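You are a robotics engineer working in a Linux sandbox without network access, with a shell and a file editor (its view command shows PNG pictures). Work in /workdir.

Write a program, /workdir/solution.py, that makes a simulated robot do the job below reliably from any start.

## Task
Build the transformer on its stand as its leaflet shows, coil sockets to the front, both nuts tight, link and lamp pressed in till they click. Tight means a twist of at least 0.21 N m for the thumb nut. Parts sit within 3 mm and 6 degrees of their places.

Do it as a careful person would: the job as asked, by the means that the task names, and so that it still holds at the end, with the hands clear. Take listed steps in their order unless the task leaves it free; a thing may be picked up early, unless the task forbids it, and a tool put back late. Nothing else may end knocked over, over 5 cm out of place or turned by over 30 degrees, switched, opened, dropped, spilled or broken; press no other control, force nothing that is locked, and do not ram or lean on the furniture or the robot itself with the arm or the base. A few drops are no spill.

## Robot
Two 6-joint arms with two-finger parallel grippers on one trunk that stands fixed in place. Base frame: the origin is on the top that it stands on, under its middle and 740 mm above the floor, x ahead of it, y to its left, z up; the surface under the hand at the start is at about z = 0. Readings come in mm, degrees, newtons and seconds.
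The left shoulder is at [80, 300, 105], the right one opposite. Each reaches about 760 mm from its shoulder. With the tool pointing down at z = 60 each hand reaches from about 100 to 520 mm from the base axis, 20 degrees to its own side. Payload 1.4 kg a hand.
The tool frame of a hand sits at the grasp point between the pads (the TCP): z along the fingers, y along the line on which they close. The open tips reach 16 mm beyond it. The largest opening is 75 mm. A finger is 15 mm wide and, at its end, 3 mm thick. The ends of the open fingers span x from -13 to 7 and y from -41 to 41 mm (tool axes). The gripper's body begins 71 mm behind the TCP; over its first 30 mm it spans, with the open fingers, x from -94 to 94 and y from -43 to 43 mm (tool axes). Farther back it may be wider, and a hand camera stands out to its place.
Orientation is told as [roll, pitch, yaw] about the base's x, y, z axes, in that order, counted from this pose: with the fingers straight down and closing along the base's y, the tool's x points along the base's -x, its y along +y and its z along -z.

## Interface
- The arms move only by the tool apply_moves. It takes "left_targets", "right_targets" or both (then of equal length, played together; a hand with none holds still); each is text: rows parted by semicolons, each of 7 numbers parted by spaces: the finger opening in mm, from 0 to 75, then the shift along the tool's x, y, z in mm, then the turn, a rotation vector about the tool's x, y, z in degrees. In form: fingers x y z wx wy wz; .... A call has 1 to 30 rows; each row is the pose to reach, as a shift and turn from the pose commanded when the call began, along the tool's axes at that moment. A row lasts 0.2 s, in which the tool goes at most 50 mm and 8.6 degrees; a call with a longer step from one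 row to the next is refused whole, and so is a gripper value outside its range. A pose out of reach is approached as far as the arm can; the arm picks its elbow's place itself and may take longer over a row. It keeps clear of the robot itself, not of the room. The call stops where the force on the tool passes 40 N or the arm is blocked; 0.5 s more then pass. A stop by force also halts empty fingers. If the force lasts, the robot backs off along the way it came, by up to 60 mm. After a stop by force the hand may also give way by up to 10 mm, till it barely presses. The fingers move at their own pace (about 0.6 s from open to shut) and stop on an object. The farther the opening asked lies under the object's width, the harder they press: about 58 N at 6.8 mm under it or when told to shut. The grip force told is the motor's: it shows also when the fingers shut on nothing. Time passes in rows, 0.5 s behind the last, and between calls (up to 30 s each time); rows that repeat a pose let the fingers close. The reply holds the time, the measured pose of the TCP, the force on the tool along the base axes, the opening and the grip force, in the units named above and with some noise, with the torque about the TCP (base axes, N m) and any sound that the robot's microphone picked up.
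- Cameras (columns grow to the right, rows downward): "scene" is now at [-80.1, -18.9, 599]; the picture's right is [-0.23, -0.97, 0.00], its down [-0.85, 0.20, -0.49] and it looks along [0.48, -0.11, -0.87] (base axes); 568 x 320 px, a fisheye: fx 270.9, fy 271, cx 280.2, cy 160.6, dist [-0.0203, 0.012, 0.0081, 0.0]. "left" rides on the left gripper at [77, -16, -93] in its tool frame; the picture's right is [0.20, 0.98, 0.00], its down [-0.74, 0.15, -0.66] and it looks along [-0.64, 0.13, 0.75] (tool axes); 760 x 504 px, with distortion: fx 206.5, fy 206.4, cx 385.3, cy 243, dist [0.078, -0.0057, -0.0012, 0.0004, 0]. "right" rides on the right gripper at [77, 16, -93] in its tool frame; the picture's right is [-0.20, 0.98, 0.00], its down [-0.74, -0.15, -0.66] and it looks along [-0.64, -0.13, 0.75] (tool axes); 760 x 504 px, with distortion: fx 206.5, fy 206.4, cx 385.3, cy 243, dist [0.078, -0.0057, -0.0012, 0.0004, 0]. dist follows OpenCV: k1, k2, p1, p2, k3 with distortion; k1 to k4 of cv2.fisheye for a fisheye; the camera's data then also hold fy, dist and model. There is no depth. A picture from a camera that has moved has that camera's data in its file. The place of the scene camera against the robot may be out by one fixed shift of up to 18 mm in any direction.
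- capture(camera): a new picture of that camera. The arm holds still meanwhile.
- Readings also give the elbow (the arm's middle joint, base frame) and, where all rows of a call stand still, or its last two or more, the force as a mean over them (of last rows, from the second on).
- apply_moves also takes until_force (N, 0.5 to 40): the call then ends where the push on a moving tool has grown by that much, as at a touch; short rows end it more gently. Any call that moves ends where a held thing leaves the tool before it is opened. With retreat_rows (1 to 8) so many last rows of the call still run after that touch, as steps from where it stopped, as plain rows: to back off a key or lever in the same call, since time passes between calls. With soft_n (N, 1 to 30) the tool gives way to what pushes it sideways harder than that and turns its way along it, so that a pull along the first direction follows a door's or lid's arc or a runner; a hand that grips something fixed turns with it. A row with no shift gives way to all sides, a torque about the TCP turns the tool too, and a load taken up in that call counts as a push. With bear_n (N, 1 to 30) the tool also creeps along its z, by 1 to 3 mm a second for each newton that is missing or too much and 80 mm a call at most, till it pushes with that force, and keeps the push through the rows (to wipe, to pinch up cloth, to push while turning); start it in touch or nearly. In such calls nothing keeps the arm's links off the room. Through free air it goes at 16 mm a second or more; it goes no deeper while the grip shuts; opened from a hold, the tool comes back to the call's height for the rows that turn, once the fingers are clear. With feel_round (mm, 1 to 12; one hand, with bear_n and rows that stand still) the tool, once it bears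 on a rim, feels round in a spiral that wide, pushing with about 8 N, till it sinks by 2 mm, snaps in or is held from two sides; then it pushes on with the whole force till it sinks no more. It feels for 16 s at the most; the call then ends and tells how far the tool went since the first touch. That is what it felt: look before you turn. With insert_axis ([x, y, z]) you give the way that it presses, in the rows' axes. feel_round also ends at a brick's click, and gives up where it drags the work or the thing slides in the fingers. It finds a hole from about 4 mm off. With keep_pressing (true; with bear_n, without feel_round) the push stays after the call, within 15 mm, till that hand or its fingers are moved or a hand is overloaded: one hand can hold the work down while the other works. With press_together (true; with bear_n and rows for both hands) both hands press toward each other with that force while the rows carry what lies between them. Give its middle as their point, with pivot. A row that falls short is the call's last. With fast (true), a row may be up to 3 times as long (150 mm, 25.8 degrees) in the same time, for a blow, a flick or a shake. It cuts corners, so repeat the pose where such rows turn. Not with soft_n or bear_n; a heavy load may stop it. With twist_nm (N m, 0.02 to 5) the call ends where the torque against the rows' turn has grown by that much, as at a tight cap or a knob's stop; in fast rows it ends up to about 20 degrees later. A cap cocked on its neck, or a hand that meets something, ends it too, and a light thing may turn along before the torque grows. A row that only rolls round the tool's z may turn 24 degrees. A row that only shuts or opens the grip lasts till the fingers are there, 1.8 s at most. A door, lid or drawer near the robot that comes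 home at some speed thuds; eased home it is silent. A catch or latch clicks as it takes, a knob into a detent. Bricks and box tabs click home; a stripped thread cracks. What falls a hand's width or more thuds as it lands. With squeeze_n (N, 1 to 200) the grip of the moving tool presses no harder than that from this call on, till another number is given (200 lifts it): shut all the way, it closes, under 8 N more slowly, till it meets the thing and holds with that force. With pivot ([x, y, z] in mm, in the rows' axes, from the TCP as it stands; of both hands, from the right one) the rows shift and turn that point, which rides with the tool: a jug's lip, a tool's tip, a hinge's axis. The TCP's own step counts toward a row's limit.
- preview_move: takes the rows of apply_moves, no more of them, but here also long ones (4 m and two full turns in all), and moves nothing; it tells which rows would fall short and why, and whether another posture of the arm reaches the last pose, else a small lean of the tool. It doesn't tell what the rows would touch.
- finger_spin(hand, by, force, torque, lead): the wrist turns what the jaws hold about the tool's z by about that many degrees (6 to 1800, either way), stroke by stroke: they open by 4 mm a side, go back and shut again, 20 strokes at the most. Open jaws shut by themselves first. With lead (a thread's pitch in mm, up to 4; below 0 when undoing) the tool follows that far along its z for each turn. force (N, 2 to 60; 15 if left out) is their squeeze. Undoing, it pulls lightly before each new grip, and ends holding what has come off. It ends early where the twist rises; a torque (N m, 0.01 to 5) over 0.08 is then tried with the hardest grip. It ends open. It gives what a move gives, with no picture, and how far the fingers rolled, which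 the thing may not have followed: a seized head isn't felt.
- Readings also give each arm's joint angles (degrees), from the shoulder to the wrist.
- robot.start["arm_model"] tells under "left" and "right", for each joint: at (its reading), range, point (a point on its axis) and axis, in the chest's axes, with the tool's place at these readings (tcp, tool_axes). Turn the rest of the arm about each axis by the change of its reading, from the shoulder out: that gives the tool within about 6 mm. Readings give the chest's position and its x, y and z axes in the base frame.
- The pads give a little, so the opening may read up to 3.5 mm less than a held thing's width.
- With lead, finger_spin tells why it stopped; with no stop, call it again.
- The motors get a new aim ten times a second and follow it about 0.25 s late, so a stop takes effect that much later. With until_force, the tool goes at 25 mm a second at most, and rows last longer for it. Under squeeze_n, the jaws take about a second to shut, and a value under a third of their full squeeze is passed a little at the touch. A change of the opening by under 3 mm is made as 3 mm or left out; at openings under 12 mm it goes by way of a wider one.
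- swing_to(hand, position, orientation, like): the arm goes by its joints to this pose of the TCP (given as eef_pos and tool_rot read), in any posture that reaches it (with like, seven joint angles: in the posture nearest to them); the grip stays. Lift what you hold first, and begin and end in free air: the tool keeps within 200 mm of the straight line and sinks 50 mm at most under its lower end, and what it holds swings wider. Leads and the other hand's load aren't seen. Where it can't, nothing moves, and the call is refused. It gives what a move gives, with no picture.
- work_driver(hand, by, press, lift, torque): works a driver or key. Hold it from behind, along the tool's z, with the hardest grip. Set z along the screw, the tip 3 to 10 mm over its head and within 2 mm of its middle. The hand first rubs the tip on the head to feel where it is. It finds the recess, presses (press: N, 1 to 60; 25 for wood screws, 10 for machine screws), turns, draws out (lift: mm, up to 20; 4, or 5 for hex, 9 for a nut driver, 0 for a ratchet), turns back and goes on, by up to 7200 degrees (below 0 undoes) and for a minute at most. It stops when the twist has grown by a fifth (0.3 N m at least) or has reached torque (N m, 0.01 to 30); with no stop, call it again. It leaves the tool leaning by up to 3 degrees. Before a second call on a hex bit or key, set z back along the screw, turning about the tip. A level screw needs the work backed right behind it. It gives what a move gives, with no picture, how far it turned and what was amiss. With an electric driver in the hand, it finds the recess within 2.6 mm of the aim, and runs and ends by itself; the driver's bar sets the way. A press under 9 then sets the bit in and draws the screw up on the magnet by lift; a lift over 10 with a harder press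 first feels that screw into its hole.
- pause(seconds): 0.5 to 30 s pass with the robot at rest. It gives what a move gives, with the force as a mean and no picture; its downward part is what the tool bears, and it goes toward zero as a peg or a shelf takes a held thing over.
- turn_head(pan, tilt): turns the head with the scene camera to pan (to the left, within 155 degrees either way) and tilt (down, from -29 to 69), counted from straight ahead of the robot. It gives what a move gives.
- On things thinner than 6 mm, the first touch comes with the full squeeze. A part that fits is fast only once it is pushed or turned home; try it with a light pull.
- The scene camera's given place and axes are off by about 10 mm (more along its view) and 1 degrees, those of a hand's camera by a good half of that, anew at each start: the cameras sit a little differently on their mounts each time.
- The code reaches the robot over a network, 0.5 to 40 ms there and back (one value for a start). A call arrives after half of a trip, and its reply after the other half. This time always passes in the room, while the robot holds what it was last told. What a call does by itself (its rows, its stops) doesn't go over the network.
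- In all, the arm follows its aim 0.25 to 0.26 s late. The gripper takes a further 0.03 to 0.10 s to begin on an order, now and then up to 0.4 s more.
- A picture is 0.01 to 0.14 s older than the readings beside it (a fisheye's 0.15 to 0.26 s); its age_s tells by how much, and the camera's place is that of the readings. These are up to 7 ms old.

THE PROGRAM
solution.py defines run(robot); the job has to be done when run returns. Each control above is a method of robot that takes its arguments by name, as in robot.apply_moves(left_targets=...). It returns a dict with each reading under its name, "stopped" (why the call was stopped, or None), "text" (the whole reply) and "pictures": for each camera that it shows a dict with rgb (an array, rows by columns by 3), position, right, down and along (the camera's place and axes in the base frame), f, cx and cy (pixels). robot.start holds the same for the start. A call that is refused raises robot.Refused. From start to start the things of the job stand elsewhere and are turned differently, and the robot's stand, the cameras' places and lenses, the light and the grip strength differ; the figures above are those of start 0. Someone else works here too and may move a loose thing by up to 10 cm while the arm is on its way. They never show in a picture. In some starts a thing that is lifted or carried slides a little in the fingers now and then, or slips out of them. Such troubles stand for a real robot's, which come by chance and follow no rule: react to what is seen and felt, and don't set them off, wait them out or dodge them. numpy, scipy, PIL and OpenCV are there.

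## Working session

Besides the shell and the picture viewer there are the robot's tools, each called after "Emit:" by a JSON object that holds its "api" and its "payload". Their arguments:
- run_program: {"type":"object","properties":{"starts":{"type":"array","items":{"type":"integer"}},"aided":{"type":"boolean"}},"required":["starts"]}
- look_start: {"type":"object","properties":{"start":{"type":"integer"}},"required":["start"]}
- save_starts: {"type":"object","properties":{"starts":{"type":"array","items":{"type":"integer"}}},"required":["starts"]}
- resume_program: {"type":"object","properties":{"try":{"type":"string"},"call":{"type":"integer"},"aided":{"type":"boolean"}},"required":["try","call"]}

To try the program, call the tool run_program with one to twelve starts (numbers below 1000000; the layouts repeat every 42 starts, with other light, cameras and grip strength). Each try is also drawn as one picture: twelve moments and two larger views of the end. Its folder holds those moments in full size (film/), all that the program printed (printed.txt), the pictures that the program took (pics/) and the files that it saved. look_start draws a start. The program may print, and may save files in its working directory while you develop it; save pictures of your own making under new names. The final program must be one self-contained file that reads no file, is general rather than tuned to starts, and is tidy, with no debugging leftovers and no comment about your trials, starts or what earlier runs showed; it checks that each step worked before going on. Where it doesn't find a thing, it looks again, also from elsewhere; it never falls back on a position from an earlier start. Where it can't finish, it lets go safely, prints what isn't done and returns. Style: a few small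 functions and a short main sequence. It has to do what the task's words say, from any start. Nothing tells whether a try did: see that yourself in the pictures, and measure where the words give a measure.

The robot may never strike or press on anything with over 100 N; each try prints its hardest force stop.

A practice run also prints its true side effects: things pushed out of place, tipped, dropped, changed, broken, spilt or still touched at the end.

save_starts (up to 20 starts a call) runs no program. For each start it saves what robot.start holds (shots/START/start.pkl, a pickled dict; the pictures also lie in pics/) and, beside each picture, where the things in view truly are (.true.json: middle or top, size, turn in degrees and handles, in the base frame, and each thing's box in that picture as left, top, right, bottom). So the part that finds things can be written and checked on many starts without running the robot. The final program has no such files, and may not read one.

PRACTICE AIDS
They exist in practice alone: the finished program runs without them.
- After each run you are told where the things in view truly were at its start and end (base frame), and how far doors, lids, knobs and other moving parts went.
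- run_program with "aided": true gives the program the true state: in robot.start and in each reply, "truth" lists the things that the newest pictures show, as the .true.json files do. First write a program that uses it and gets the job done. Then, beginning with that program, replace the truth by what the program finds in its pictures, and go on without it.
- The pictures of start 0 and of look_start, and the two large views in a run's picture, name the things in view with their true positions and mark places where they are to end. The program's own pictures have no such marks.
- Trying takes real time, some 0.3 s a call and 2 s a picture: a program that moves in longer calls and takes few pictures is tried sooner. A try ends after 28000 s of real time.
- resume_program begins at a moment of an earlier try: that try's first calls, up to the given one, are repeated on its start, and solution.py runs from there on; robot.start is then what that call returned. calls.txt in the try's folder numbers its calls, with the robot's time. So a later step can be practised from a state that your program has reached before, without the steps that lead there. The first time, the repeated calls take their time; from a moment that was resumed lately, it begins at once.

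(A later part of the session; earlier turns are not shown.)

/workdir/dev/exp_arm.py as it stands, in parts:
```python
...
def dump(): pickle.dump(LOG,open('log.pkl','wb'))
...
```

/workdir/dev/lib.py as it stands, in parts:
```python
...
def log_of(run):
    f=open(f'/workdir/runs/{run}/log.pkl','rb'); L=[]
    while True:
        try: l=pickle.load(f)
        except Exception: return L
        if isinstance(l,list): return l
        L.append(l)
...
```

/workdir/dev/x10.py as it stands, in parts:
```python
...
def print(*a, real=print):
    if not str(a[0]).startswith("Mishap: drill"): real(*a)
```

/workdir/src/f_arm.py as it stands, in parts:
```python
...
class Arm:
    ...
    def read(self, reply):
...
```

Emit:
{"api": "run_program", "payload": {"starts": [210,212,214,215,216,219,222,223,224,238,240,242]}}

```text
start 210: the program ran to its end; ended at 1262 s after 789 calls; force stops 0; side effects: none; picture: runs/038_start210/film.png
truly, at the start (base frame, mm): iron core middle [137.0, 50.0, 35.0], turned -46.0 degrees; red coil middle [189.0, -121.0, 23.0], turned 16.0 degrees; blue coil middle [234.0, 68.0, 23.0], turned -63.0 degrees; iron yoke middle [475.0, -247.0, 10.0], turned -114.0 degrees; clamp bar middle [450.0, -38.0, 6.0], turned 66.0 degrees; thumb nut middle [327.0, 95.0, 8.0], turned -104.0 degrees; thumb nut middle [208.0, -203.0, 8.0], turned -85.0 degrees; yellow bridging link middle [288.0, -216.0, 6.0], turned 86.0 degrees; white lamp block middle [336.0, -303.0, 8.0], turned 133.0 degrees; small beech holder middle [386.0, -268.0, 10.0], turned -101.0 degrees; green patch lead middle [368.0, 267.0, 3.0]; red patch lead middle [368.0, 345.0, 3.0]; green banana plug middle [261.0, 287.0, 6.0], turned -90.0 degrees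; red banana plug middle [261.0, 325.0, 6.0], turned -90.0 degrees; green banana plug middle [261.0, 247.0, 6.0], turned -90.0 degrees; red banana plug middle [261.0, 365.0, 6.0], turned -90.0 degrees
truly, at the end (base frame, mm): iron core middle [335.0, -70.0, 51.0], turned 90.0 degrees; red coil middle [324.0, -35.0, 59.0], turned -90.0 degrees; blue coil middle [324.0, -105.0, 59.0], turned -90.0 degrees; iron yoke middle [335.0, -71.0, 96.0], turned -90.0 degrees; clamp bar middle [335.0, -71.0, 112.0], turned 90.0 degrees; thumb nut middle [335.0, 6.0, 125.0], turned -123.0 degrees; thumb nut middle [335.0, -146.0, 125.0], turned 178.0 degrees; yellow bridging link middle [300.0, -35.0, 63.0], turned 90.0 degrees; white lamp block middle [299.0, -106.0, 70.0], turned 89.0 degrees; three keycap middle [234.0, -494.0, 7.0], turned -67.0 degrees; five keycap middle [235.0, -441.0, 7.0], turned -114.0 degrees; equals keycap middle [288.0, -496.0, 7.0], turned -62.0 degrees; minus keycap middle [288.0, -438.0, 7.0], turned -70.0 degrees; six keycap middle [338.0, -496.0, 7.0], turned -94.0 degrees; kit calculator case middle [340.0, -630.0, 18.0], turned -90.0 degrees; seven keycap middle [337.0, -438.0, 7.0], turned -69.0 degrees
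Mishap: the right nut is not where it was.
Mishap: the right nut is not where it was.
The transformer is built.

start 212: the program ran to its end; ended at 1428 s after 842 calls; force stops 0; side effects: none; picture: runs/038_start212/film.png
truly, at the start (base frame, mm): iron core middle [451.0, 102.0, 35.0], turned -25.0 degrees; red coil middle [199.0, -239.0, 23.0], turned 58.0 degrees; blue coil middle [267.0, 134.0, 23.0], turned -42.0 degrees; iron yoke middle [457.0, -235.0, 10.0], turned -78.0 degrees; clamp bar middle [478.0, -71.0, 6.0], turned -107.0 degrees; thumb nut middle [346.0, 166.0, 8.0], turned 147.0 degrees; thumb nut middle [274.0, -314.0, 8.0], turned -160.0 degrees; yellow bridging link middle [381.0, -217.0, 24.0], turned -85.0 degrees; white lamp block middle [172.0, -100.0, 8.0], turned 158.0 degrees; green patch lead middle [368.0, 267.0, 3.0]; small beech holder middle [384.0, -248.0, 10.0], turned -85.0 degrees; red patch lead middle [368.0, 345.0, 3.0]; green banana plug middle [261.0, 287.0, 6.0], turned -90.0 degrees; red banana plug middle [261.0, 325.0, 6.0], turned -90.0 degrees; green banana plug middle [261.0, 247.0, 6.0], turned -90.0 degrees; red banana plug middle [261.0, 365.0, 6.0], turned -90.0 degrees
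truly, at the end (base frame, mm): iron core middle [335.0, -70.0, 51.0], turned -90.0 degrees; red coil middle [325.0, -35.0, 59.0], turned -90.0 degrees; blue coil middle [325.0, -105.0, 59.0], turned -90.0 degrees; iron yoke middle [335.0, -71.0, 96.0], turned 90.0 degrees; clamp bar middle [335.0, -70.0, 112.0], turned -90.0 degrees; thumb nut middle [335.0, 6.0, 125.0], turned 64.0 degrees; thumb nut middle [335.0, -146.0, 125.0], turned -110.0 degrees; yellow bridging link middle [300.0, -35.0, 63.0], turned -89.0 degrees; white lamp block middle [300.0, -105.0, 70.0], turned 89.0 degrees; three keycap middle [234.0, -494.0, 7.0], turned -67.0 degrees; five keycap middle [235.0, -441.0, 7.0], turned -114.0 degrees; equals keycap middle [288.0, -496.0, 7.0], turned -62.0 degrees; minus keycap middle [288.0, -438.0, 7.0], turned -70.0 degrees; six keycap middle [338.0, -496.0, 7.0], turned -94.0 degrees; kit calculator case middle [340.0, -630.0, 18.0], turned -90.0 degrees; seven keycap middle [337.0, -438.0, 7.0], turned -69.0 degrees
Mishap: the left nut is not where it was.
The transformer is built.

start 214: the program ran to its end; ended at 1388 s after 843 calls; force stops 0; side effects: none; picture: runs/038_start214/film.png
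truly, at the start (base frame, mm): iron core middle [453.0, 78.0, 35.0], turned -42.0 degrees; red coil middle [248.0, -181.0, 23.0], turned 59.0 degrees; blue coil middle [149.0, 40.0, 23.0], turned -91.0 degrees; iron yoke middle [138.0, -171.0, 10.0], turned -76.0 degrees; clamp bar middle [471.0, -73.0, 6.0], turned -89.0 degrees; thumb nut middle [296.0, 129.0, 8.0], turned 90.0 degrees; thumb nut middle [289.0, -317.0, 8.0], turned 21.0 degrees; yellow bridging link middle [410.0, -218.0, 24.0], turned -88.0 degrees; white lamp block middle [411.0, -324.0, 8.0], turned -88.0 degrees; green patch lead middle [368.0, 267.0, 3.0]; red patch lead middle [368.0, 345.0, 3.0]; small beech holder middle [411.0, -249.0, 10.0], turned -88.0 degrees; green banana plug middle [261.0, 287.0, 6.0], turned -90.0 degrees; red banana plug middle [261.0, 325.0, 6.0], turned -90.0 degrees; green banana plug middle [261.0, 247.0, 6.0], turned -90.0 degrees; red banana plug middle [261.0, 365.0, 6.0], turned -90.0 degrees
truly, at the end (base frame, mm): iron core middle [335.0, -70.0, 51.0], turned -90.0 degrees; red coil middle [325.0, -35.0, 59.0], turned -90.0 degrees; blue coil middle [325.0, -105.0, 59.0], turned -90.0 degrees; iron yoke middle [336.0, -70.0, 96.0], turned -90.0 degrees; clamp bar middle [336.0, -69.0, 112.0], turned -90.0 degrees; thumb nut middle [335.0, 6.0, 125.0], turned 12.0 degrees; thumb nut middle [335.0, -146.0, 125.0], turned -39.0 degrees; yellow bridging link middle [300.0, -35.0, 63.0], turned -90.0 degrees; white lamp block middle [300.0, -105.0, 70.0], turned 90.0 degrees; five keycap middle [235.0, -441.0, 7.0], turned -114.0 degrees; equals keycap middle [288.0, -496.0, 7.0], turned -62.0 degrees; minus keycap middle [288.0, -438.0, 7.0],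 turned -70.0 degrees; red banana plug middle [261.0, 365.0, 6.0], turned -90.0 degrees; six keycap middle [338.0, -496.0, 7.0], turned -94.0 degrees; kit calculator case middle [340.0, -630.0, 18.0], turned -90.0 degrees; seven keycap middle [337.0, -438.0, 7.0], turned -69.0 degrees
Mishap: something is in the left hand's way.
The transformer is built.

start 215: the program ran to its end; ended at 1330 s after 824 calls; force stops 0; side effects: none; picture: runs/038_start215/film.png
truly, at the start (base frame, mm): iron core middle [359.0, 177.0, 35.0], turned -86.0 degrees; red coil middle [178.0, -118.0, 23.0], turned -60.0 degrees; blue coil middle [247.0, 72.0, 23.0], turned -75.0 degrees; iron yoke middle [527.0, -309.0, 10.0], turned -16.0 degrees; clamp bar middle [460.0, -163.0, 6.0], turned -106.0 degrees; thumb nut middle [470.0, -18.0, 8.0], turned 28.0 degrees; thumb nut middle [173.0, -214.0, 8.0], turned -139.0 degrees; yellow bridging link middle [352.0, -232.0, 24.0], turned -88.0 degrees; white lamp block middle [215.0, -356.0, 8.0], turned 123.0 degrees; green patch lead middle [368.0, 267.0, 3.0]; small beech holder middle [353.0, -263.0, 10.0], turned -88.0 degrees; red patch lead middle [368.0, 345.0, 3.0]; green banana plug middle [261.0, 287.0, 6.0], turned -90.0 degrees; red banana plug middle [261.0, 325.0, 6.0], turned -90.0 degrees; green banana plug middle [261.0, 247.0, 6.0], turned -90.0 degrees; red banana plug middle [261.0, 365.0, 6.0], turned -90.0 degrees
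truly, at the end (base frame, mm): iron core middle [335.0, -70.0, 51.0], turned -91.0 degrees; red coil middle [325.0, -35.0, 59.0], turned -91.0 degrees; blue coil middle [324.0, -105.0, 59.0], turned -91.0 degrees; iron yoke middle [336.0, -70.0, 96.0], turned 90.0 degrees; clamp bar middle [335.0, -70.0, 112.0], turned -90.0 degrees; thumb nut middle [335.0, 6.0, 125.0], turned -22.0 degrees; thumb nut middle [335.0, -146.0, 125.0], turned -10.0 degrees; yellow bridging link middle [300.0, -34.0, 63.0], turned -89.0 degrees; white lamp block middle [299.0, -105.0, 70.0], turned 88.0 degrees; three keycap middle [234.0, -494.0, 7.0], turned -67.0 degrees; five keycap middle [235.0, -441.0, 7.0], turned -114.0 degrees; equals keycap middle [288.0, -496.0, 7.0], turned -62.0 degrees; minus keycap middle [288.0, -438.0, 7.0], turned -70.0 degrees; six keycap middle [338.0, -496.0, 7.0], turned -94.0 degrees; seven keycap middle [337.0, -438.0, 7.0], turned -69.0 degrees; kit calculator case middle [340.0, -630.0, 18.0], turned -90.0 degrees
The transformer is built.

start 216: the program ran to its end; ended at 1178 s after 780 calls; force stops 0; side effects: none; picture: runs/038_start216/film.png
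truly, at the start (base frame, mm): iron core middle [393.0, -17.0, 35.0], turned 65.0 degrees; blue coil middle [162.0, -142.0, 23.0], turned -85.0 degrees; iron yoke middle [473.0, -459.0, 10.0], turned 57.0 degrees; clamp bar middle [474.0, -294.0, 6.0], turned -100.0 degrees; thumb nut middle [474.0, -146.0, 8.0], turned 54.0 degrees; thumb nut middle [121.0, -476.0, 8.0], turned 61.0 degrees; yellow bridging link middle [387.0, -418.0, 24.0], turned -94.0 degrees; white lamp block middle [175.0, -528.0, 8.0], turned 0.0 degrees; small beech holder middle [385.0, -449.0, 10.0], turned -94.0 degrees; red patch lead middle [368.0, 145.0, 3.0]; red banana plug middle [261.0, 165.0, 6.0], turned -90.0 degrees; transformer leaflet middle [621.0, -243.0, 133.0], turned -89.0 degrees; half adder chart middle [629.0, 310.0, 133.0], turned -90.0 degrees; red banana plug middle [261.0, 125.0, 6.0], turned -90.0 degrees; green patch lead middle [368.0, 67.0, 3.0]; green banana plug middle [261.0, 87.0, 6.0], turned -90.0 degrees
truly, at the end (base frame, mm): iron core middle [335.0, -270.0, 51.0], turned 90.0 degrees; red coil middle [325.0, -235.0, 59.0], turned -90.0 degrees; blue coil middle [325.0, -305.0, 59.0], turned -90.0 degrees; iron yoke middle [336.0, -270.0, 96.0], turned 90.0 degrees; clamp bar middle [336.0, -270.0, 112.0], turned -90.0 degrees; thumb nut middle [335.0, -194.0, 125.0], turned 33.0 degrees; thumb nut middle [335.0, -346.0, 125.0], turned 100.0 degrees; yellow bridging link middle [300.0, -235.0, 63.0], turned -90.0 degrees; white lamp block middle [300.0, -305.0, 70.0], turned 89.0 degrees; five keycap middle [235.0, -641.0, 7.0], turned -114.0 degrees; minus keycap middle [288.0, -638.0, 7.0], turned -70.0 degrees; three keycap middle [234.0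, -694.0, 7.0], turned -67.0 degrees; seven keycap middle [337.0, -638.0, 7.0], turned -69.0 degrees; equals keycap middle [288.0, -696.0, 7.0], turned -62.0 degrees; small beech holder middle [384.0, -448.0, 10.0], turned -94.0 degrees; six keycap middle [338.0, -696.0, 7.0], turned -94.0 degrees
Mishap: the left nut is not where it was.
The transformer is built.

start 219: the program ran to its end; ended at 1226 s after 788 calls; force stops 0; side effects: none; picture: runs/038_start219/film.png
truly, at the start (base frame, mm): iron core middle [468.0, 156.0, 35.0], turned -146.0 degrees; red coil middle [182.0, -148.0, 23.0], turned -86.0 degrees; blue coil middle [276.0, 135.0, 23.0], turned 76.0 degrees; iron yoke middle [483.0, -339.0, 10.0], turned -171.0 degrees; clamp bar middle [452.0, -137.0, 6.0], turned -87.0 degrees; thumb nut middle [383.0, 70.0, 8.0], turned 57.0 degrees; thumb nut middle [226.0, -278.0, 8.0], turned 81.0 degrees; yellow bridging link middle [286.0, -225.0, 6.0], turned 84.0 degrees; white lamp block middle [315.0, -306.0, 8.0], turned -17.0 degrees; small beech holder middle [380.0, -255.0, 10.0], turned -90.0 degrees; green patch lead middle [368.0, 267.0, 3.0]; red patch lead middle [368.0, 345.0, 3.0]; green banana plug middle [261.0, 287.0, 6.0], turned -90.0 degrees; red banana plug middle [261.0, 325.0, 6.0], turned -90.0 degrees; green banana plug middle [261.0, 247.0, 6.0], turned -90.0 degrees; zero keycap middle [391.0, -441.0, 7.0], turned -120.0 degrees
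truly, at the end (base frame, mm): iron core middle [335.0, -70.0, 51.0], turned -90.0 degrees; red coil middle [324.0, -35.0, 59.0], turned -90.0 degrees; blue coil middle [324.0, -105.0, 59.0], turned -90.0 degrees; iron yoke middle [336.0, -70.0, 96.0], turned -90.0 degrees; clamp bar middle [335.0, -69.0, 112.0], turned -90.0 degrees; thumb nut middle [335.0, 6.0, 125.0], turned 27.0 degrees; thumb nut middle [335.0, -146.0, 125.0], turned 95.0 degrees; yellow bridging link middle [300.0, -35.0, 63.0], turned 91.0 degrees; white lamp block middle [299.0, -105.0, 70.0], turned 88.0 degrees; three keycap middle [234.0, -494.0, 7.0], turned -67.0 degrees; five keycap middle [235.0, -441.0, 7.0], turned -114.0 degrees; equals keycap middle [288.0, -496.0, 7.0], turned -62.0 degrees; minus keycap middle [288.0, -438.0, 7.0], turned -70.0 degrees; six keycap middle [338.0, -496.0, 7.0], turned -94.0 degrees; seven keycap middle [337.0, -438.0, 7.0], turned -69.0 degrees; kit calculator case middle [340.0, -630.0, 18.0], turned -90.0 degrees
The transformer is built.

start 222: the program ran to its end; ended at 1327 s after 832 calls; force stops 0; side effects: none; picture: runs/038_start222/film.png
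truly, at the start (base frame, mm): iron core middle [162.0, -93.0, 35.0], turned 153.0 degrees; red coil middle [208.0, -245.0, 23.0], turned -103.0 degrees; blue coil middle [279.0, 84.0, 23.0], turned -146.0 degrees; iron yoke middle [463.0, -322.0, 10.0], turned 42.0 degrees; clamp bar middle [469.0, -154.0, 6.0], turned 115.0 degrees; thumb nut middle [383.0, 34.0, 8.0], turned 26.0 degrees; thumb nut middle [305.0, -340.0, 8.0], turned 134.0 degrees; yellow bridging link middle [309.0, -267.0, 6.0], turned -169.0 degrees; white lamp block middle [459.0, 31.0, 8.0], turned 170.0 degrees; small beech holder middle [380.0, -305.0, 10.0], turned -90.0 degrees; red patch lead middle [368.0, 295.0, 3.0]; green patch lead middle [368.0, 217.0, 3.0]; red banana plug middle [261.0, 315.0, 6.0], turned -90.0 degrees; red banana plug middle [261.0, 275.0, 6.0], turned -90.0 degrees; green banana plug middle [261.0, 237.0, 6.0], turned -90.0 degrees; green banana plug middle [261.0, 197.0, 6.0], turned -90.0 degrees
truly, at the end (base frame, mm): iron core middle [335.0, -120.0, 51.0], turned -90.0 degrees; red coil middle [325.0, -84.0, 59.0], turned -90.0 degrees; blue coil middle [324.0, -154.0, 59.0], turned -90.0 degrees; iron yoke middle [335.0, -120.0, 96.0], turned 90.0 degrees; clamp bar middle [336.0, -119.0, 112.0], turned -90.0 degrees; thumb nut middle [335.0, -44.0, 125.0], turned 48.0 degrees; thumb nut middle [335.0, -196.0, 125.0], turned -132.0 degrees; yellow bridging link middle [300.0, -84.0, 63.0], turned 90.0 degrees; white lamp block middle [300.0, -155.0, 70.0], turned 89.0 degrees; three keycap middle [234.0, -544.0, 7.0], turned -67.0 degrees; five keycap middle [235.0, -491.0, 7.0], turned -114.0 degrees; equals keycap middle [288.0, -546.0,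 7.0], turned -62.0 degrees; minus keycap middle [288.0, -488.0, 7.0], turned -70.0 degrees; six keycap middle [338.0, -546.0, 7.0], turned -94.0 degrees; seven keycap middle [337.0, -488.0, 7.0], turned -69.0 degrees; two keycap middle [390.0, -547.0, 7.0], turned -66.0 degrees
Mishap: the right arm was stopped: stopped in row 5 (right hand): the held thing left the tool; the commanded pose is now the measured one.
Mishap: the link is not where it was.
The transformer is built.

start 223: the program ran to its end; ended at 1473 s after 893 calls; force stops 0; side effects: none; picture: runs/038_start223/film.png
truly, at the start (base frame, mm): iron core middle [459.0, 187.0, 35.0], turned -15.0 degrees; red coil middle [162.0, -214.0, 23.0], turned -77.0 degrees; blue coil middle [160.0, -2.0, 23.0], turned -143.0 degrees; iron yoke middle [466.0, -251.0, 10.0], turned 140.0 degrees; clamp bar middle [463.0, -68.0, 6.0], turned 75.0 degrees; thumb nut middle [277.0, 129.0, 8.0], turned -116.0 degrees; thumb nut middle [303.0, -328.0, 8.0], turned 94.0 degrees; yellow bridging link middle [325.0, -267.0, 6.0], turned -127.0 degrees; white lamp block middle [474.0, -329.0, 8.0], turned -118.0 degrees; small beech holder middle [380.0, -255.0, 10.0], turned -90.0 degrees; green patch lead middle [368.0, 267.0, 3.0]; red patch lead middle [368.0, 345.0, 3.0]; green banana plug middle [261.0, 287.0, 6.0], turned -90.0 degrees; red banana plug middle [261.0, 325.0, 6.0], turned -90.0 degrees; green banana plug middle [261.0, 247.0, 6.0], turned -90.0 degrees; red banana plug middle [261.0, 365.0, 6.0], turned -90.0 degrees
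truly, at the end (base frame, mm): iron core middle [335.0, -70.0, 51.0], turned -90.0 degrees; red coil middle [324.0, -35.0, 59.0], turned -90.0 degrees; blue coil middle [325.0, -105.0, 59.0], turned -90.0 degrees; iron yoke middle [336.0, -70.0, 96.0], turned -90.0 degrees; clamp bar middle [335.0, -71.0, 112.0], turned 90.0 degrees; thumb nut middle [335.0, 6.0, 125.0], turned -179.0 degrees; thumb nut middle [335.0, -146.0, 125.0], turned 141.0 degrees; yellow bridging link middle [299.0, -35.0, 63.0], turned 92.0 degrees; white lamp block middle [300.0, -105.0, 71.0], turned 90.0 degrees; three keycap middle [234.0, -494.0, 7.0], turned -67.0 degrees; five keycap middle [235.0, -441.0, 7.0], turned -114.0 degrees; equals keycap middle [288.0, -496.0, 7.0], turned -62.0 degrees; minus keycap middle [288.0, -438.0, 7.0], turned -70.0 degrees; six keycap middle [338.0, -496.0, 7.0], turned -94.0 degrees; kit calculator case middle [340.0, -630.0, 18.0], turned -90.0 degrees; seven keycap middle [337.0, -438.0, 7.0], turned -69.0 degrees
Mishap: the blue coil is not where it was.
Mishap: the lamp is not seen to sit in its place.
The transformer is built.

start 224: the program ran to its end; ended at 1265 s after 752 calls; force stops 0; side effects: none; picture: runs/038_start224/film.png
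truly, at the start (base frame, mm): iron core middle [186.0, -105.0, 35.0], turned 92.0 degrees; red coil middle [272.0, -341.0, 23.0], turned -77.0 degrees; blue coil middle [237.0, -7.0, 23.0], turned -64.0 degrees; iron yoke middle [475.0, -344.0, 10.0], turned -134.0 degrees; clamp bar middle [452.0, -122.0, 6.0], turned 117.0 degrees; thumb nut middle [386.0, 12.0, 8.0], turned 12.0 degrees; thumb nut middle [256.0, -410.0, 8.0], turned -71.0 degrees; yellow bridging link middle [367.0, -347.0, 24.0], turned -98.0 degrees; red patch lead middle [368.0, 245.0, 3.0]; small beech holder middle [363.0, -377.0, 10.0], turned -98.0 degrees; green patch lead middle [368.0, 167.0, 3.0]; red banana plug middle [261.0, 265.0, 6.0], turned -90.0 degrees; red banana plug middle [261.0, 225.0, 6.0], turned -90.0 degrees; green banana plug middle [261.0, 187.0, 6.0], turned -90.0 degrees; green banana plug middle [261.0, 147.0, 6.0], turned -90.0 degrees; half adder chart middle [629.0, 410.0, 133.0], turned -90.0 degrees
truly, at the end (base frame, mm): iron core middle [335.0, -170.0, 51.0], turned 90.0 degrees; red coil middle [325.0, -135.0, 59.0], turned -90.0 degrees; blue coil middle [325.0, -205.0, 59.0], turned -90.0 degrees; iron yoke middle [335.0, -171.0, 96.0], turned -90.0 degrees; clamp bar middle [335.0, -170.0, 112.0], turned -90.0 degrees; thumb nut middle [335.0, -94.0, 125.0], turned -34.0 degrees; thumb nut middle [335.0, -246.0, 125.0], turned -129.0 degrees; yellow bridging link middle [300.0, -135.0, 63.0], turned -89.0 degrees; white lamp block middle [300.0, -205.0, 70.0], turned 89.0 degrees; five keycap middle [235.0, -541.0, 7.0], turned -114.0 degrees; three keycap middle [234.0, -594.0, 7.0], turned -67.0 degrees; minus keycap middle [288.0, -538.0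, 7.0], turned -70.0 degrees; equals keycap middle [288.0, -596.0, 7.0], turned -62.0 degrees; seven keycap middle [337.0, -538.0, 7.0], turned -69.0 degrees; six keycap middle [338.0, -596.0, 7.0], turned -94.0 degrees; zero keycap middle [391.0, -541.0, 7.0], turned -120.0 degrees
Mishap: the left nut is not where it was.
The transformer is built.

start 238: the program ran to its end; ended at 1185 s after 787 calls; force stops 0; side effects: none; picture: runs/038_start238/film.png
truly, at the start (base frame, mm): iron core middle [286.0, 175.0, 35.0], turned 179.0 degrees; red coil middle [253.0, -214.0, 23.0], turned -101.0 degrees; blue coil middle [198.0, 95.0, 23.0], turned -71.0 degrees; iron yoke middle [311.0, -304.0, 10.0], turned -70.0 degrees; clamp bar middle [464.0, 111.0, 6.0], turned -87.0 degrees; thumb nut middle [467.0, -20.0, 8.0], turned 63.0 degrees; thumb nut middle [243.0, -286.0, 8.0], turned -15.0 degrees; yellow bridging link middle [481.0, -199.0, 24.0], turned -89.0 degrees; white lamp block middle [147.0, -100.0, 8.0], turned 42.0 degrees; green patch lead middle [368.0, 267.0, 3.0]; red patch lead middle [368.0, 345.0, 3.0]; small beech holder middle [481.0, -230.0, 10.0], turned -89.0 degrees; green banana plug middle [261.0, 287.0, 6.0], turned -90.0 degrees; red banana plug middle [261.0, 325.0, 6.0], turned -90.0 degrees; green banana plug middle [261.0, 247.0, 6.0], turned -90.0 degrees; zero keycap middle [391.0, -441.0, 7.0], turned -120.0 degrees
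truly, at the end (base frame, mm): iron core middle [335.0, -70.0, 51.0], turned -90.0 degrees; red coil middle [324.0, -35.0, 59.0], turned -90.0 degrees; blue coil middle [324.0, -105.0, 59.0], turned -90.0 degrees; iron yoke middle [335.0, -70.0, 96.0], turned 90.0 degrees; clamp bar middle [336.0, -70.0, 112.0], turned -90.0 degrees; thumb nut middle [335.0, -146.0, 125.0], turned -38.0 degrees; thumb nut middle [335.0, 6.0, 125.0], turned 48.0 degrees; yellow bridging link middle [299.0, -34.0, 63.0], turned -89.0 degrees; white lamp block middle [299.0, -105.0, 70.0], turned 89.0 degrees; three keycap middle [234.0, -494.0, 7.0], turned -67.0 degrees; five keycap middle [235.0, -441.0, 7.0], turned -114.0 degrees; equals keycap middle [288.0, -496.0, 7.0], turned -62.0 degrees; minus keycap middle [288.0, -438.0, 7.0], turned -70.0 degrees; six keycap middle [338.0, -496.0, 7.0], turned -94.0 degrees; seven keycap middle [337.0, -438.0, 7.0], turned -69.0 degrees; red banana plug middle [261.0, 365.0, 6.0], turned -90.0 degrees
The transformer is built.

start 240: the program ran to its end; ended at 1250 s after 743 calls; force stops 0; side effects: none; picture: runs/038_start240/film.png
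truly, at the start (base frame, mm): iron core middle [481.0, 179.0, 35.0], turned 99.0 degrees; red coil middle [197.0, -268.0, 23.0], turned -51.0 degrees; blue coil middle [172.0, -59.0, 23.0], turned -100.0 degrees; iron yoke middle [473.0, -341.0, 10.0], turned -70.0 degrees; clamp bar middle [483.0, -123.0, 6.0], turned 73.0 degrees; thumb nut middle [411.0, 56.0, 8.0], turned -11.0 degrees; thumb nut middle [252.0, -347.0, 8.0], turned 107.0 degrees; yellow bridging link middle [361.0, -286.0, 24.0], turned -84.0 degrees; white lamp block middle [153.0, -142.0, 8.0], turned -48.0 degrees; red patch lead middle [368.0, 295.0, 3.0]; small beech holder middle [365.0, -317.0, 10.0], turned -84.0 degrees; green patch lead middle [368.0, 217.0, 3.0]; red banana plug middle [261.0, 315.0, 6.0], turned -90.0 degrees; red banana plug middle [261.0, 275.0, 6.0], turned -90.0 degrees; green banana plug middle [261.0, 237.0, 6.0], turned -90.0 degrees; green banana plug middle [261.0, 197.0, 6.0], turned -90.0 degrees
truly, at the end (base frame, mm): iron core middle [335.0, -120.0, 51.0], turned 90.0 degrees; red coil middle [324.0, -85.0, 59.0], turned -90.0 degrees; blue coil middle [324.0, -155.0, 59.0], turned -90.0 degrees; iron yoke middle [335.0, -120.0, 96.0], turned -90.0 degrees; clamp bar middle [335.0, -120.0, 112.0], turned 90.0 degrees; thumb nut middle [335.0, -44.0, 125.0], turned 1.0 degrees; thumb nut middle [335.0, -196.0, 125.0], turned 136.0 degrees; yellow bridging link middle [300.0, -85.0, 63.0], turned -89.0 degrees; white lamp block middle [299.0, -155.0, 70.0], turned 90.0 degrees; three keycap middle [234.0, -544.0, 7.0], turned -67.0 degrees; five keycap middle [235.0, -491.0, 7.0], turned -114.0 degrees; equals keycap middle [288.0, -546.0,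 7.0], turned -62.0 degrees; minus keycap middle [288.0, -488.0, 7.0], turned -70.0 degrees; six keycap middle [338.0, -546.0, 7.0], turned -94.0 degrees; seven keycap middle [337.0, -488.0, 7.0], turned -69.0 degrees; kit calculator case middle [340.0, -680.0, 18.0], turned -90.0 degrees
Mishap: the yoke is not where it was.
Mishap: the lamp is not seen to sit in its place.
The transformer is built.

start 242: the program ran to its end; ended at 1349 s after 800 calls; force stops 0; side effects: none; picture: runs/038_start242/film.png
truly, at the start (base frame, mm): iron core middle [411.0, 144.0, 35.0], turned 47.0 degrees; red coil middle [216.0, -198.0, 23.0], turned 77.0 degrees; blue coil middle [187.0, 41.0, 23.0], turned -73.0 degrees; iron yoke middle [474.0, -317.0, 10.0], turned 116.0 degrees; clamp bar middle [493.0, 36.0, 6.0], turned -91.0 degrees; thumb nut middle [326.0, 180.0, 8.0], turned 81.0 degrees; thumb nut middle [302.0, -209.0, 8.0], turned -52.0 degrees; yellow bridging link middle [380.0, -224.0, 24.0], turned -90.0 degrees; white lamp block middle [463.0, -209.0, 8.0], turned -59.0 degrees; small beech holder middle [380.0, -255.0, 10.0], turned -90.0 degrees; green patch lead middle [368.0, 267.0, 3.0]; red patch lead middle [368.0, 345.0, 3.0]; green banana plug middle [261.0, 287.0, 6.0], turned -90.0 degrees; red banana plug middle [261.0, 325.0, 6.0], turned -90.0 degrees; green banana plug middle [261.0, 247.0, 6.0], turned -90.0 degrees; red banana plug middle [261.0, 365.0, 6.0], turned -90.0 degrees
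truly, at the end (base frame, mm): iron core middle [335.0, -70.0, 51.0], turned 90.0 degrees; red coil middle [324.0, -35.0, 59.0], turned -90.0 degrees; blue coil middle [324.0, -105.0, 59.0], turned -90.0 degrees; iron yoke middle [336.0, -71.0, 96.0], turned -90.0 degrees; clamp bar middle [335.0, -71.0, 112.0], turned -90.0 degrees; thumb nut middle [335.0, -146.0, 125.0], turned 24.0 degrees; thumb nut middle [335.0, 6.0, 125.0], turned -94.0 degrees; yellow bridging link middle [300.0, -35.0, 63.0], turned -89.0 degrees; white lamp block middle [299.0, -106.0, 70.0], turned 90.0 degrees; three keycap middle [234.0, -494.0, 7.0], turned -67.0 degrees; five keycap middle [235.0, -441.0, 7.0], turned -114.0 degrees; equals keycap middle [288.0, -496.0, 7.0], turned -62.0 degrees; minus keycap middle [288.0, -438.0, 7.0], turned -70.0 degrees; six keycap middle [338.0, -496.0, 7.0], turned -94.0 degrees; kit calculator case middle [340.0, -630.0, 18.0], turned -90.0 degrees; seven keycap middle [337.0, -438.0, 7.0], turned -69.0 degrees
The transformer is built.
```

```bash
cd /workdir; ls -la --time-style=full-iso runs/038_start*/printed.txt runs/037_start*/printed.txt | cut -c30-
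```

```text
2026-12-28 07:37:04.713173653 +0000 runs/037_start127/printed.txt
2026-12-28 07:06:24.769256283 +0000 runs/037_start131/printed.txt
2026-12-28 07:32:50.985185048 +0000 runs/037_start141/printed.txt
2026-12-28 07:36:45.837174501 +0000 runs/037_start148/printed.txt
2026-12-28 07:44:01.405154940 +0000 runs/037_start149/printed.txt
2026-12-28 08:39:24.041005724 +0000 runs/037_start161/printed.txt
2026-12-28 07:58:57.205114711 +0000 runs/037_start166/printed.txt
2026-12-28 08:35:13.841016960 +0000 runs/037_start179/printed.txt
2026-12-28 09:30:12.172868836 +0000 runs/038_start210/printed.txt
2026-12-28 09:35:44.864853895 +0000 runs/038_start212/printed.txt
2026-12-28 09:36:26.408852029 +0000 runs/038_start214/printed.txt
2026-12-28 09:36:42.646931991 +0000 runs/038_start215/printed.txt
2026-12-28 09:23:50.064885996 +0000 runs/038_start216/printed.txt
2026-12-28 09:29:14.966801595 +0000 runs/038_start219/printed.txt
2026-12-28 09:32:40.204862188 +0000 runs/038_start222/printed.txt
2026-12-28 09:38:32.181617053 +0000 runs/038_start223/printed.txt
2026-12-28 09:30:26.909070410 +0000 runs/038_start224/printed.txt
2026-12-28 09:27:40.436875650 +0000 runs/038_start238/printed.txt
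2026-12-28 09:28:15.949848648 +0000 runs/038_start240/printed.txt
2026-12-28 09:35:16.264855179 +0000 runs/038_start242/printed.txt
```

View /workdir/runs/038_start222/film.png

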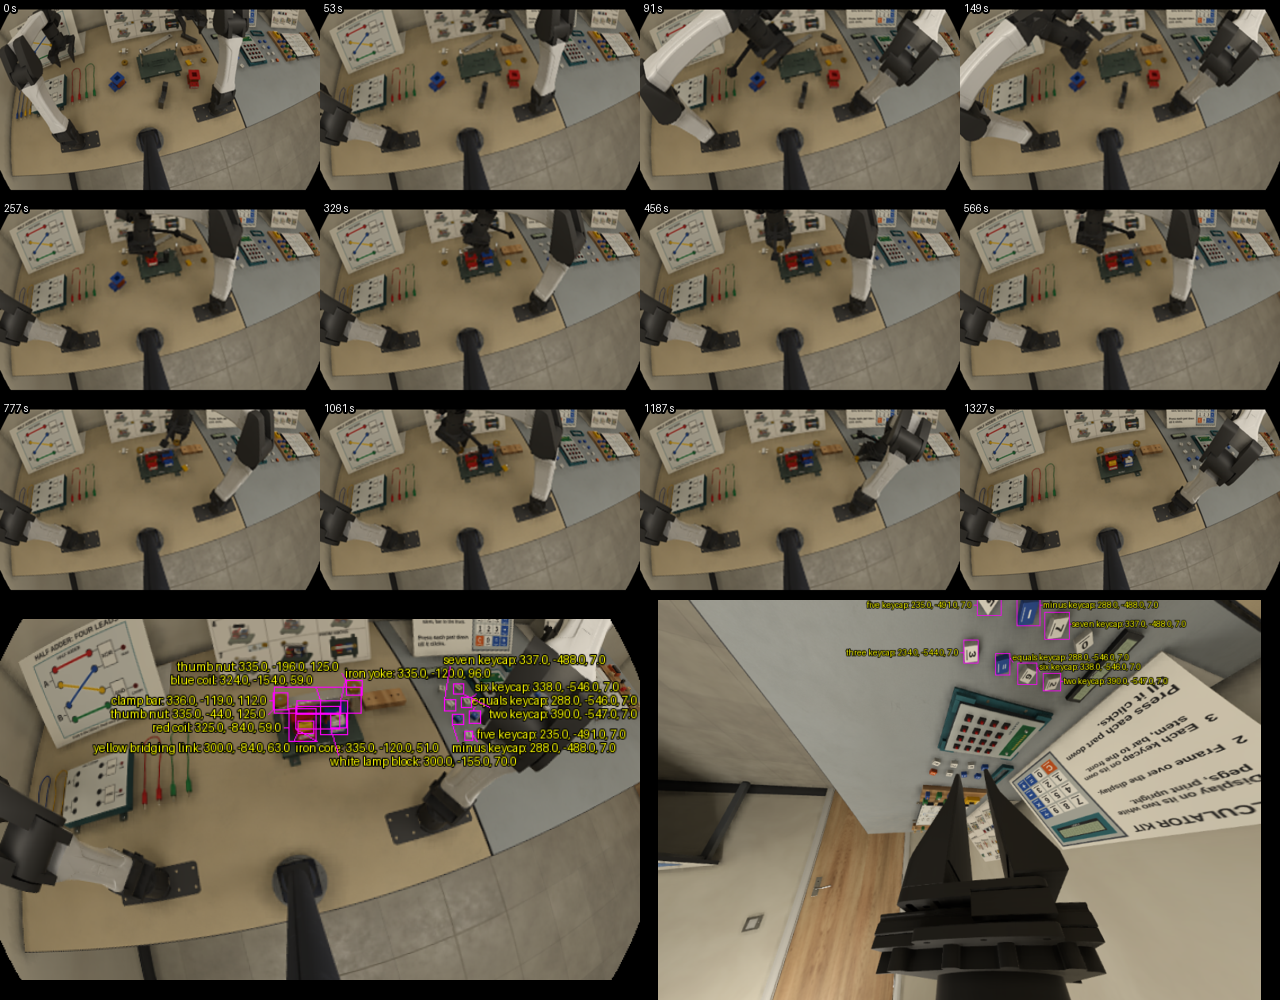

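```bash
cd /workdir; export OMP_NUM_THREADS=1 OPENBLAS_NUM_THREADS=1; for s in 127 161 179 166; do echo == $s; awk '/^dropped/{n=NR} {a[NR]=$0} END{for(i=n;i<=NR;i++) print a[i]}' runs/037_start$s/notes.txt | grep -v "^look\|^settle\|^said" | cut -c1-110 | head -24; done
cat > dev/t1.py <<'E'
exec(open('/workdir/dev/lib.py').read())
CASES={'127':('blue coil',(263,13,30)),'161':('blue coil',(495,-67,30)),'179':('red coil',(188,-73,29)),'166':('clamp bar',(246,-132,12))}
out={}
for s,(name,c) in CASES.items():
    L=log_of('037_start'+s)
    k=[i for i,l in enumerate(L) if l[0]=='dropped' or l[0]=='mishap' and 'left the tool' in l[1]][-1]
    out[s]=(name,c,[l for l in L[k:] if l[0]=='look' and not l[-2]][:14])
    print(s,len(out[s][2]))
pickle.dump(out,open('/workdir/dev/t1.pkl','wb'))
E
python dev/t1.py
```

```text
== 127
dropped blue coil [ 268.17 -122.62  179.73]
mishap drill blue coil 
ck mishap164 164
find blue coil 0 None []
find blue coil 0.49 [ 239.28 -116.71   24.23] []
plan blue coil 505.0 right 0 [-1.    0.    0.    0.    0.92  0.38  0.    0.   42.  ] 0.0 False
track blue coil 0.63 164 0.91 [-0.97  0.21 -0.45  0.14  0.02 -0.03]
track blue coil 0.62 153 0.89 [-0.01  0.04 -0.21  0.13 -0.08  0.11]
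width 47.6
grip 0.64 [ 0.03 -0.66 -0.38  0.07  0.63  0.11]
grip 0.64 [ 0.49 -0.05  0.37  0.15 -2.87 -0.15]
lower 6.3 0 [-1.21  0.49  6.32]
lower 0.3 0 [0.2  0.13 0.85]
lower -2.0 0 [0.27 0.18 0.46]
track blue coil 0.63 160 0.89 [ 0.41  0.16 -0.85  0.18  0.17 -0.29]
plan blue coil 503.0 right 0 [-1.    0.    0.    0.    0.92  0.38  0.    0.   42.  ] 0.0 False
track blue coil 0.63 163 0.92 [-0.23  0.52 -0.23 -0.05 -0.08 -0.01]
track blue coil 0.62 154 0.88 [-0.24 -0.09  0.18  0.06  0.13 -0.02]
width 47.6
grip 0.65 [ 0.03 -0.5   0.08  0.12  0.69  0.01]
grip 0.59 [ 0.5   0.02  0.64  0.23 -3.08 -0.16]
lower 7.7 0 [0.15 0.19 7.67]
lower 1.7 0 [-0.23 -0.48  1.59]
lower -2.0 0 [ 0.04 -0.72  0.01]
== 161
dropped blue coil [353.44 -79.48 160.81]
mishap drill blue coil 
ck mishap216 216
track blue coil 0.18 60 0.23 [ 1.29 -4.62  0.6   0.05 -0.15  0.35]
track blue coil 0.22 66 0.49 [ 2.48  3.39  0.09 -0.11  0.18  0.51]
find blue coil 0.1 [374.26 -55.42  61.  ] []
find blue coil 0.07 [368.73 -73.39  60.79] []
find blue coil 0.04 [363.81 -62.41  60.88] []
find blue coil 0.09 [363.9  -64.88  14.84] []
find blue coil 0.08 [365.94 -41.57  38.59] []
find blue coil 0.08 [365.94 -41.57  38.59] []
find blue coil 0.08 [365.94 -41.57  38.59] []
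find blue coil 0.1 [366.22 -63.94  14.84] []
find blue coil 0.1 [366.22 -63.94  14.84] [np.float64(0.10312532322492252)]
find blue coil 0.1 [366.22 -63.94  14.84] [np.float64(0.10312532322492252), np.float64(0.10312532322492252)]
find blue coil 0.1 [366.22 -63.94  14.84] [np.float64(0.10312532322492252), np.float64(0.10312532322492252)]
find blue coil 0.1 [366.22 -63.94  14.84] [np.float64(0.10312532322492252), np.float64(0.10312532322492252)]
mishap the blue coil is nowhere in sight 
ck mishap265 265
track blue coil 0.14 45 -0.06 [ 5.88  7.    0.52 -0.21  0.17 -1.15]
track blue coil 0.18 49 -0.06 [ 1.5   3.95  0.2  -0.04  0.01 -1.6 ]
find blue coil 0.09 [367.68 -91.74  39.02] []
find blue coil 0.12 [367.19 -91.46  38.9 ] []
find blue coil 0.02 [367.51 -85.5   39.16] []
== 179
dropped red coil [ 158.55 -243.68  199.22]
mishap drill red coil 
ck mishap191 191
find red coil 0 None []
find red coil 0.0 None []
find red coil 0.0 None []
find red coil 0.0 None []
find red coil 0.17 [209.93 -52.14  23.71] []
find red coil 0.15 [210.4  -54.25  24.29] [np.float64(0.16542322561973985)]
find red coil 0.14 [210.33 -53.66  23.96] [np.float64(0.16542322561973985), np.float64(0.15265051127566598)]
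find red coil 0.14 [210.33 -53.66  23.96] [np.float64(0.16542322561973985), np.float64(0.15265051127566598)]
find red coil 0.17 [211.71 -54.63  24.34] [np.float64(0.16542322561973985), np.float64(0.15265051127566598)]
find red coil 0.17 [211.71 -54.63  24.34] [np.float64(0.16542322561973985), np.float64(0.15265051127566598)]
find red coil 0.17 [211.71 -54.63  24.34] [np.float64(0.16542322561973985), np.float64(0.15265051127566598)]
find red coil 0.17 [211.71 -54.63  24.34] [np.float64(0.16542322561973985), np.float64(0.15265051127566598)]
mishap the red coil is nowhere in sight 
ck mishap234 234
find red coil 0 None []
find red coil 0.0 None []
find red coil 0.0 None []
find red coil 0.0 None []
find red coil 0.21 [208.69 -49.77  24.1 ] []
find red coil 0.2 [207.24 -49.88  23.84] [np.float64(0.20644492373129206)]
find red coil 0.21 [205.96 -50.21  24.16] [np.float64(0.20644492373129206), np.float64(0.19546734119148765)]
== 166
dropped clamp bar [ 247.45 -148.83  133.63]
mishap drill clamp bar 
ck mishap358 358
find clamp bar 0 None []
find clamp bar 0.16 [ 272.79 -132.46    0.1 ] []
find clamp bar 0.09 [ 281.57 -192.74   -0.06] []
find clamp bar 0.04 [ 281.   -188.54   -0.04] []
find clamp bar 0.0 None []
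find clamp bar 0.27 [ 113.39 -482.36   -0.24] []
find clamp bar 0.23 [ 264.12 -482.8    -0.1 ] []
find clamp bar 0.14 [ 258.94 -487.52    0.06] [np.float64(0.23261763530063534)]
find clamp bar 0.08 [ 422.03 -489.36    0.59] []
find clamp bar 0.08 [ 422.03 -489.36    0.59] []
find clamp bar 0.08 [ 422.03 -489.36    0.59] []
find clamp bar 0.11 [ 513.14 -489.51   -0.56] []
mishap the clamp bar is nowhere in sight 
ck mishap392 392
find clamp bar 0 None []
find clamp bar 0.0 None []
find clamp bar 0.0 None []
find clamp bar 0.01 [ 270.01 -161.11    0.04] []
find clamp bar 0.31 [ 246.62 -490.17    0.06] []
find clamp bar 0.21 [ 461.95 -482.81   -0.83] []
find clamp bar 0.15 [ 481.19 -489.2    -0.19] [np.float64(0.2121790959660847)]
127 7
161 14
179 14
166 14
```

```bash
cd /workdir && cmp solution.py dev/final_v1.py && echo same && wc -l solution.py && python -c "import ast;ast.parse(open('solution.py').read());print('ok')" && grep -n -i -E "truth|open\(|pickle|debug|trial|start [0-9]" solution.py | head -20; ls; ls src
```

```text
same
1893 solution.py
ok
__pycache__
dev
pics
runs
shots
solution.py
src
start0
a_geom.py
b_shapes.py
c_view.py
d_find.py
e_terrain.py
f_arm.py
g_things.py
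h_cell.py
i_plan.py
j_skills.py
k_nuts.py
m_main.py
z_dev.py
```

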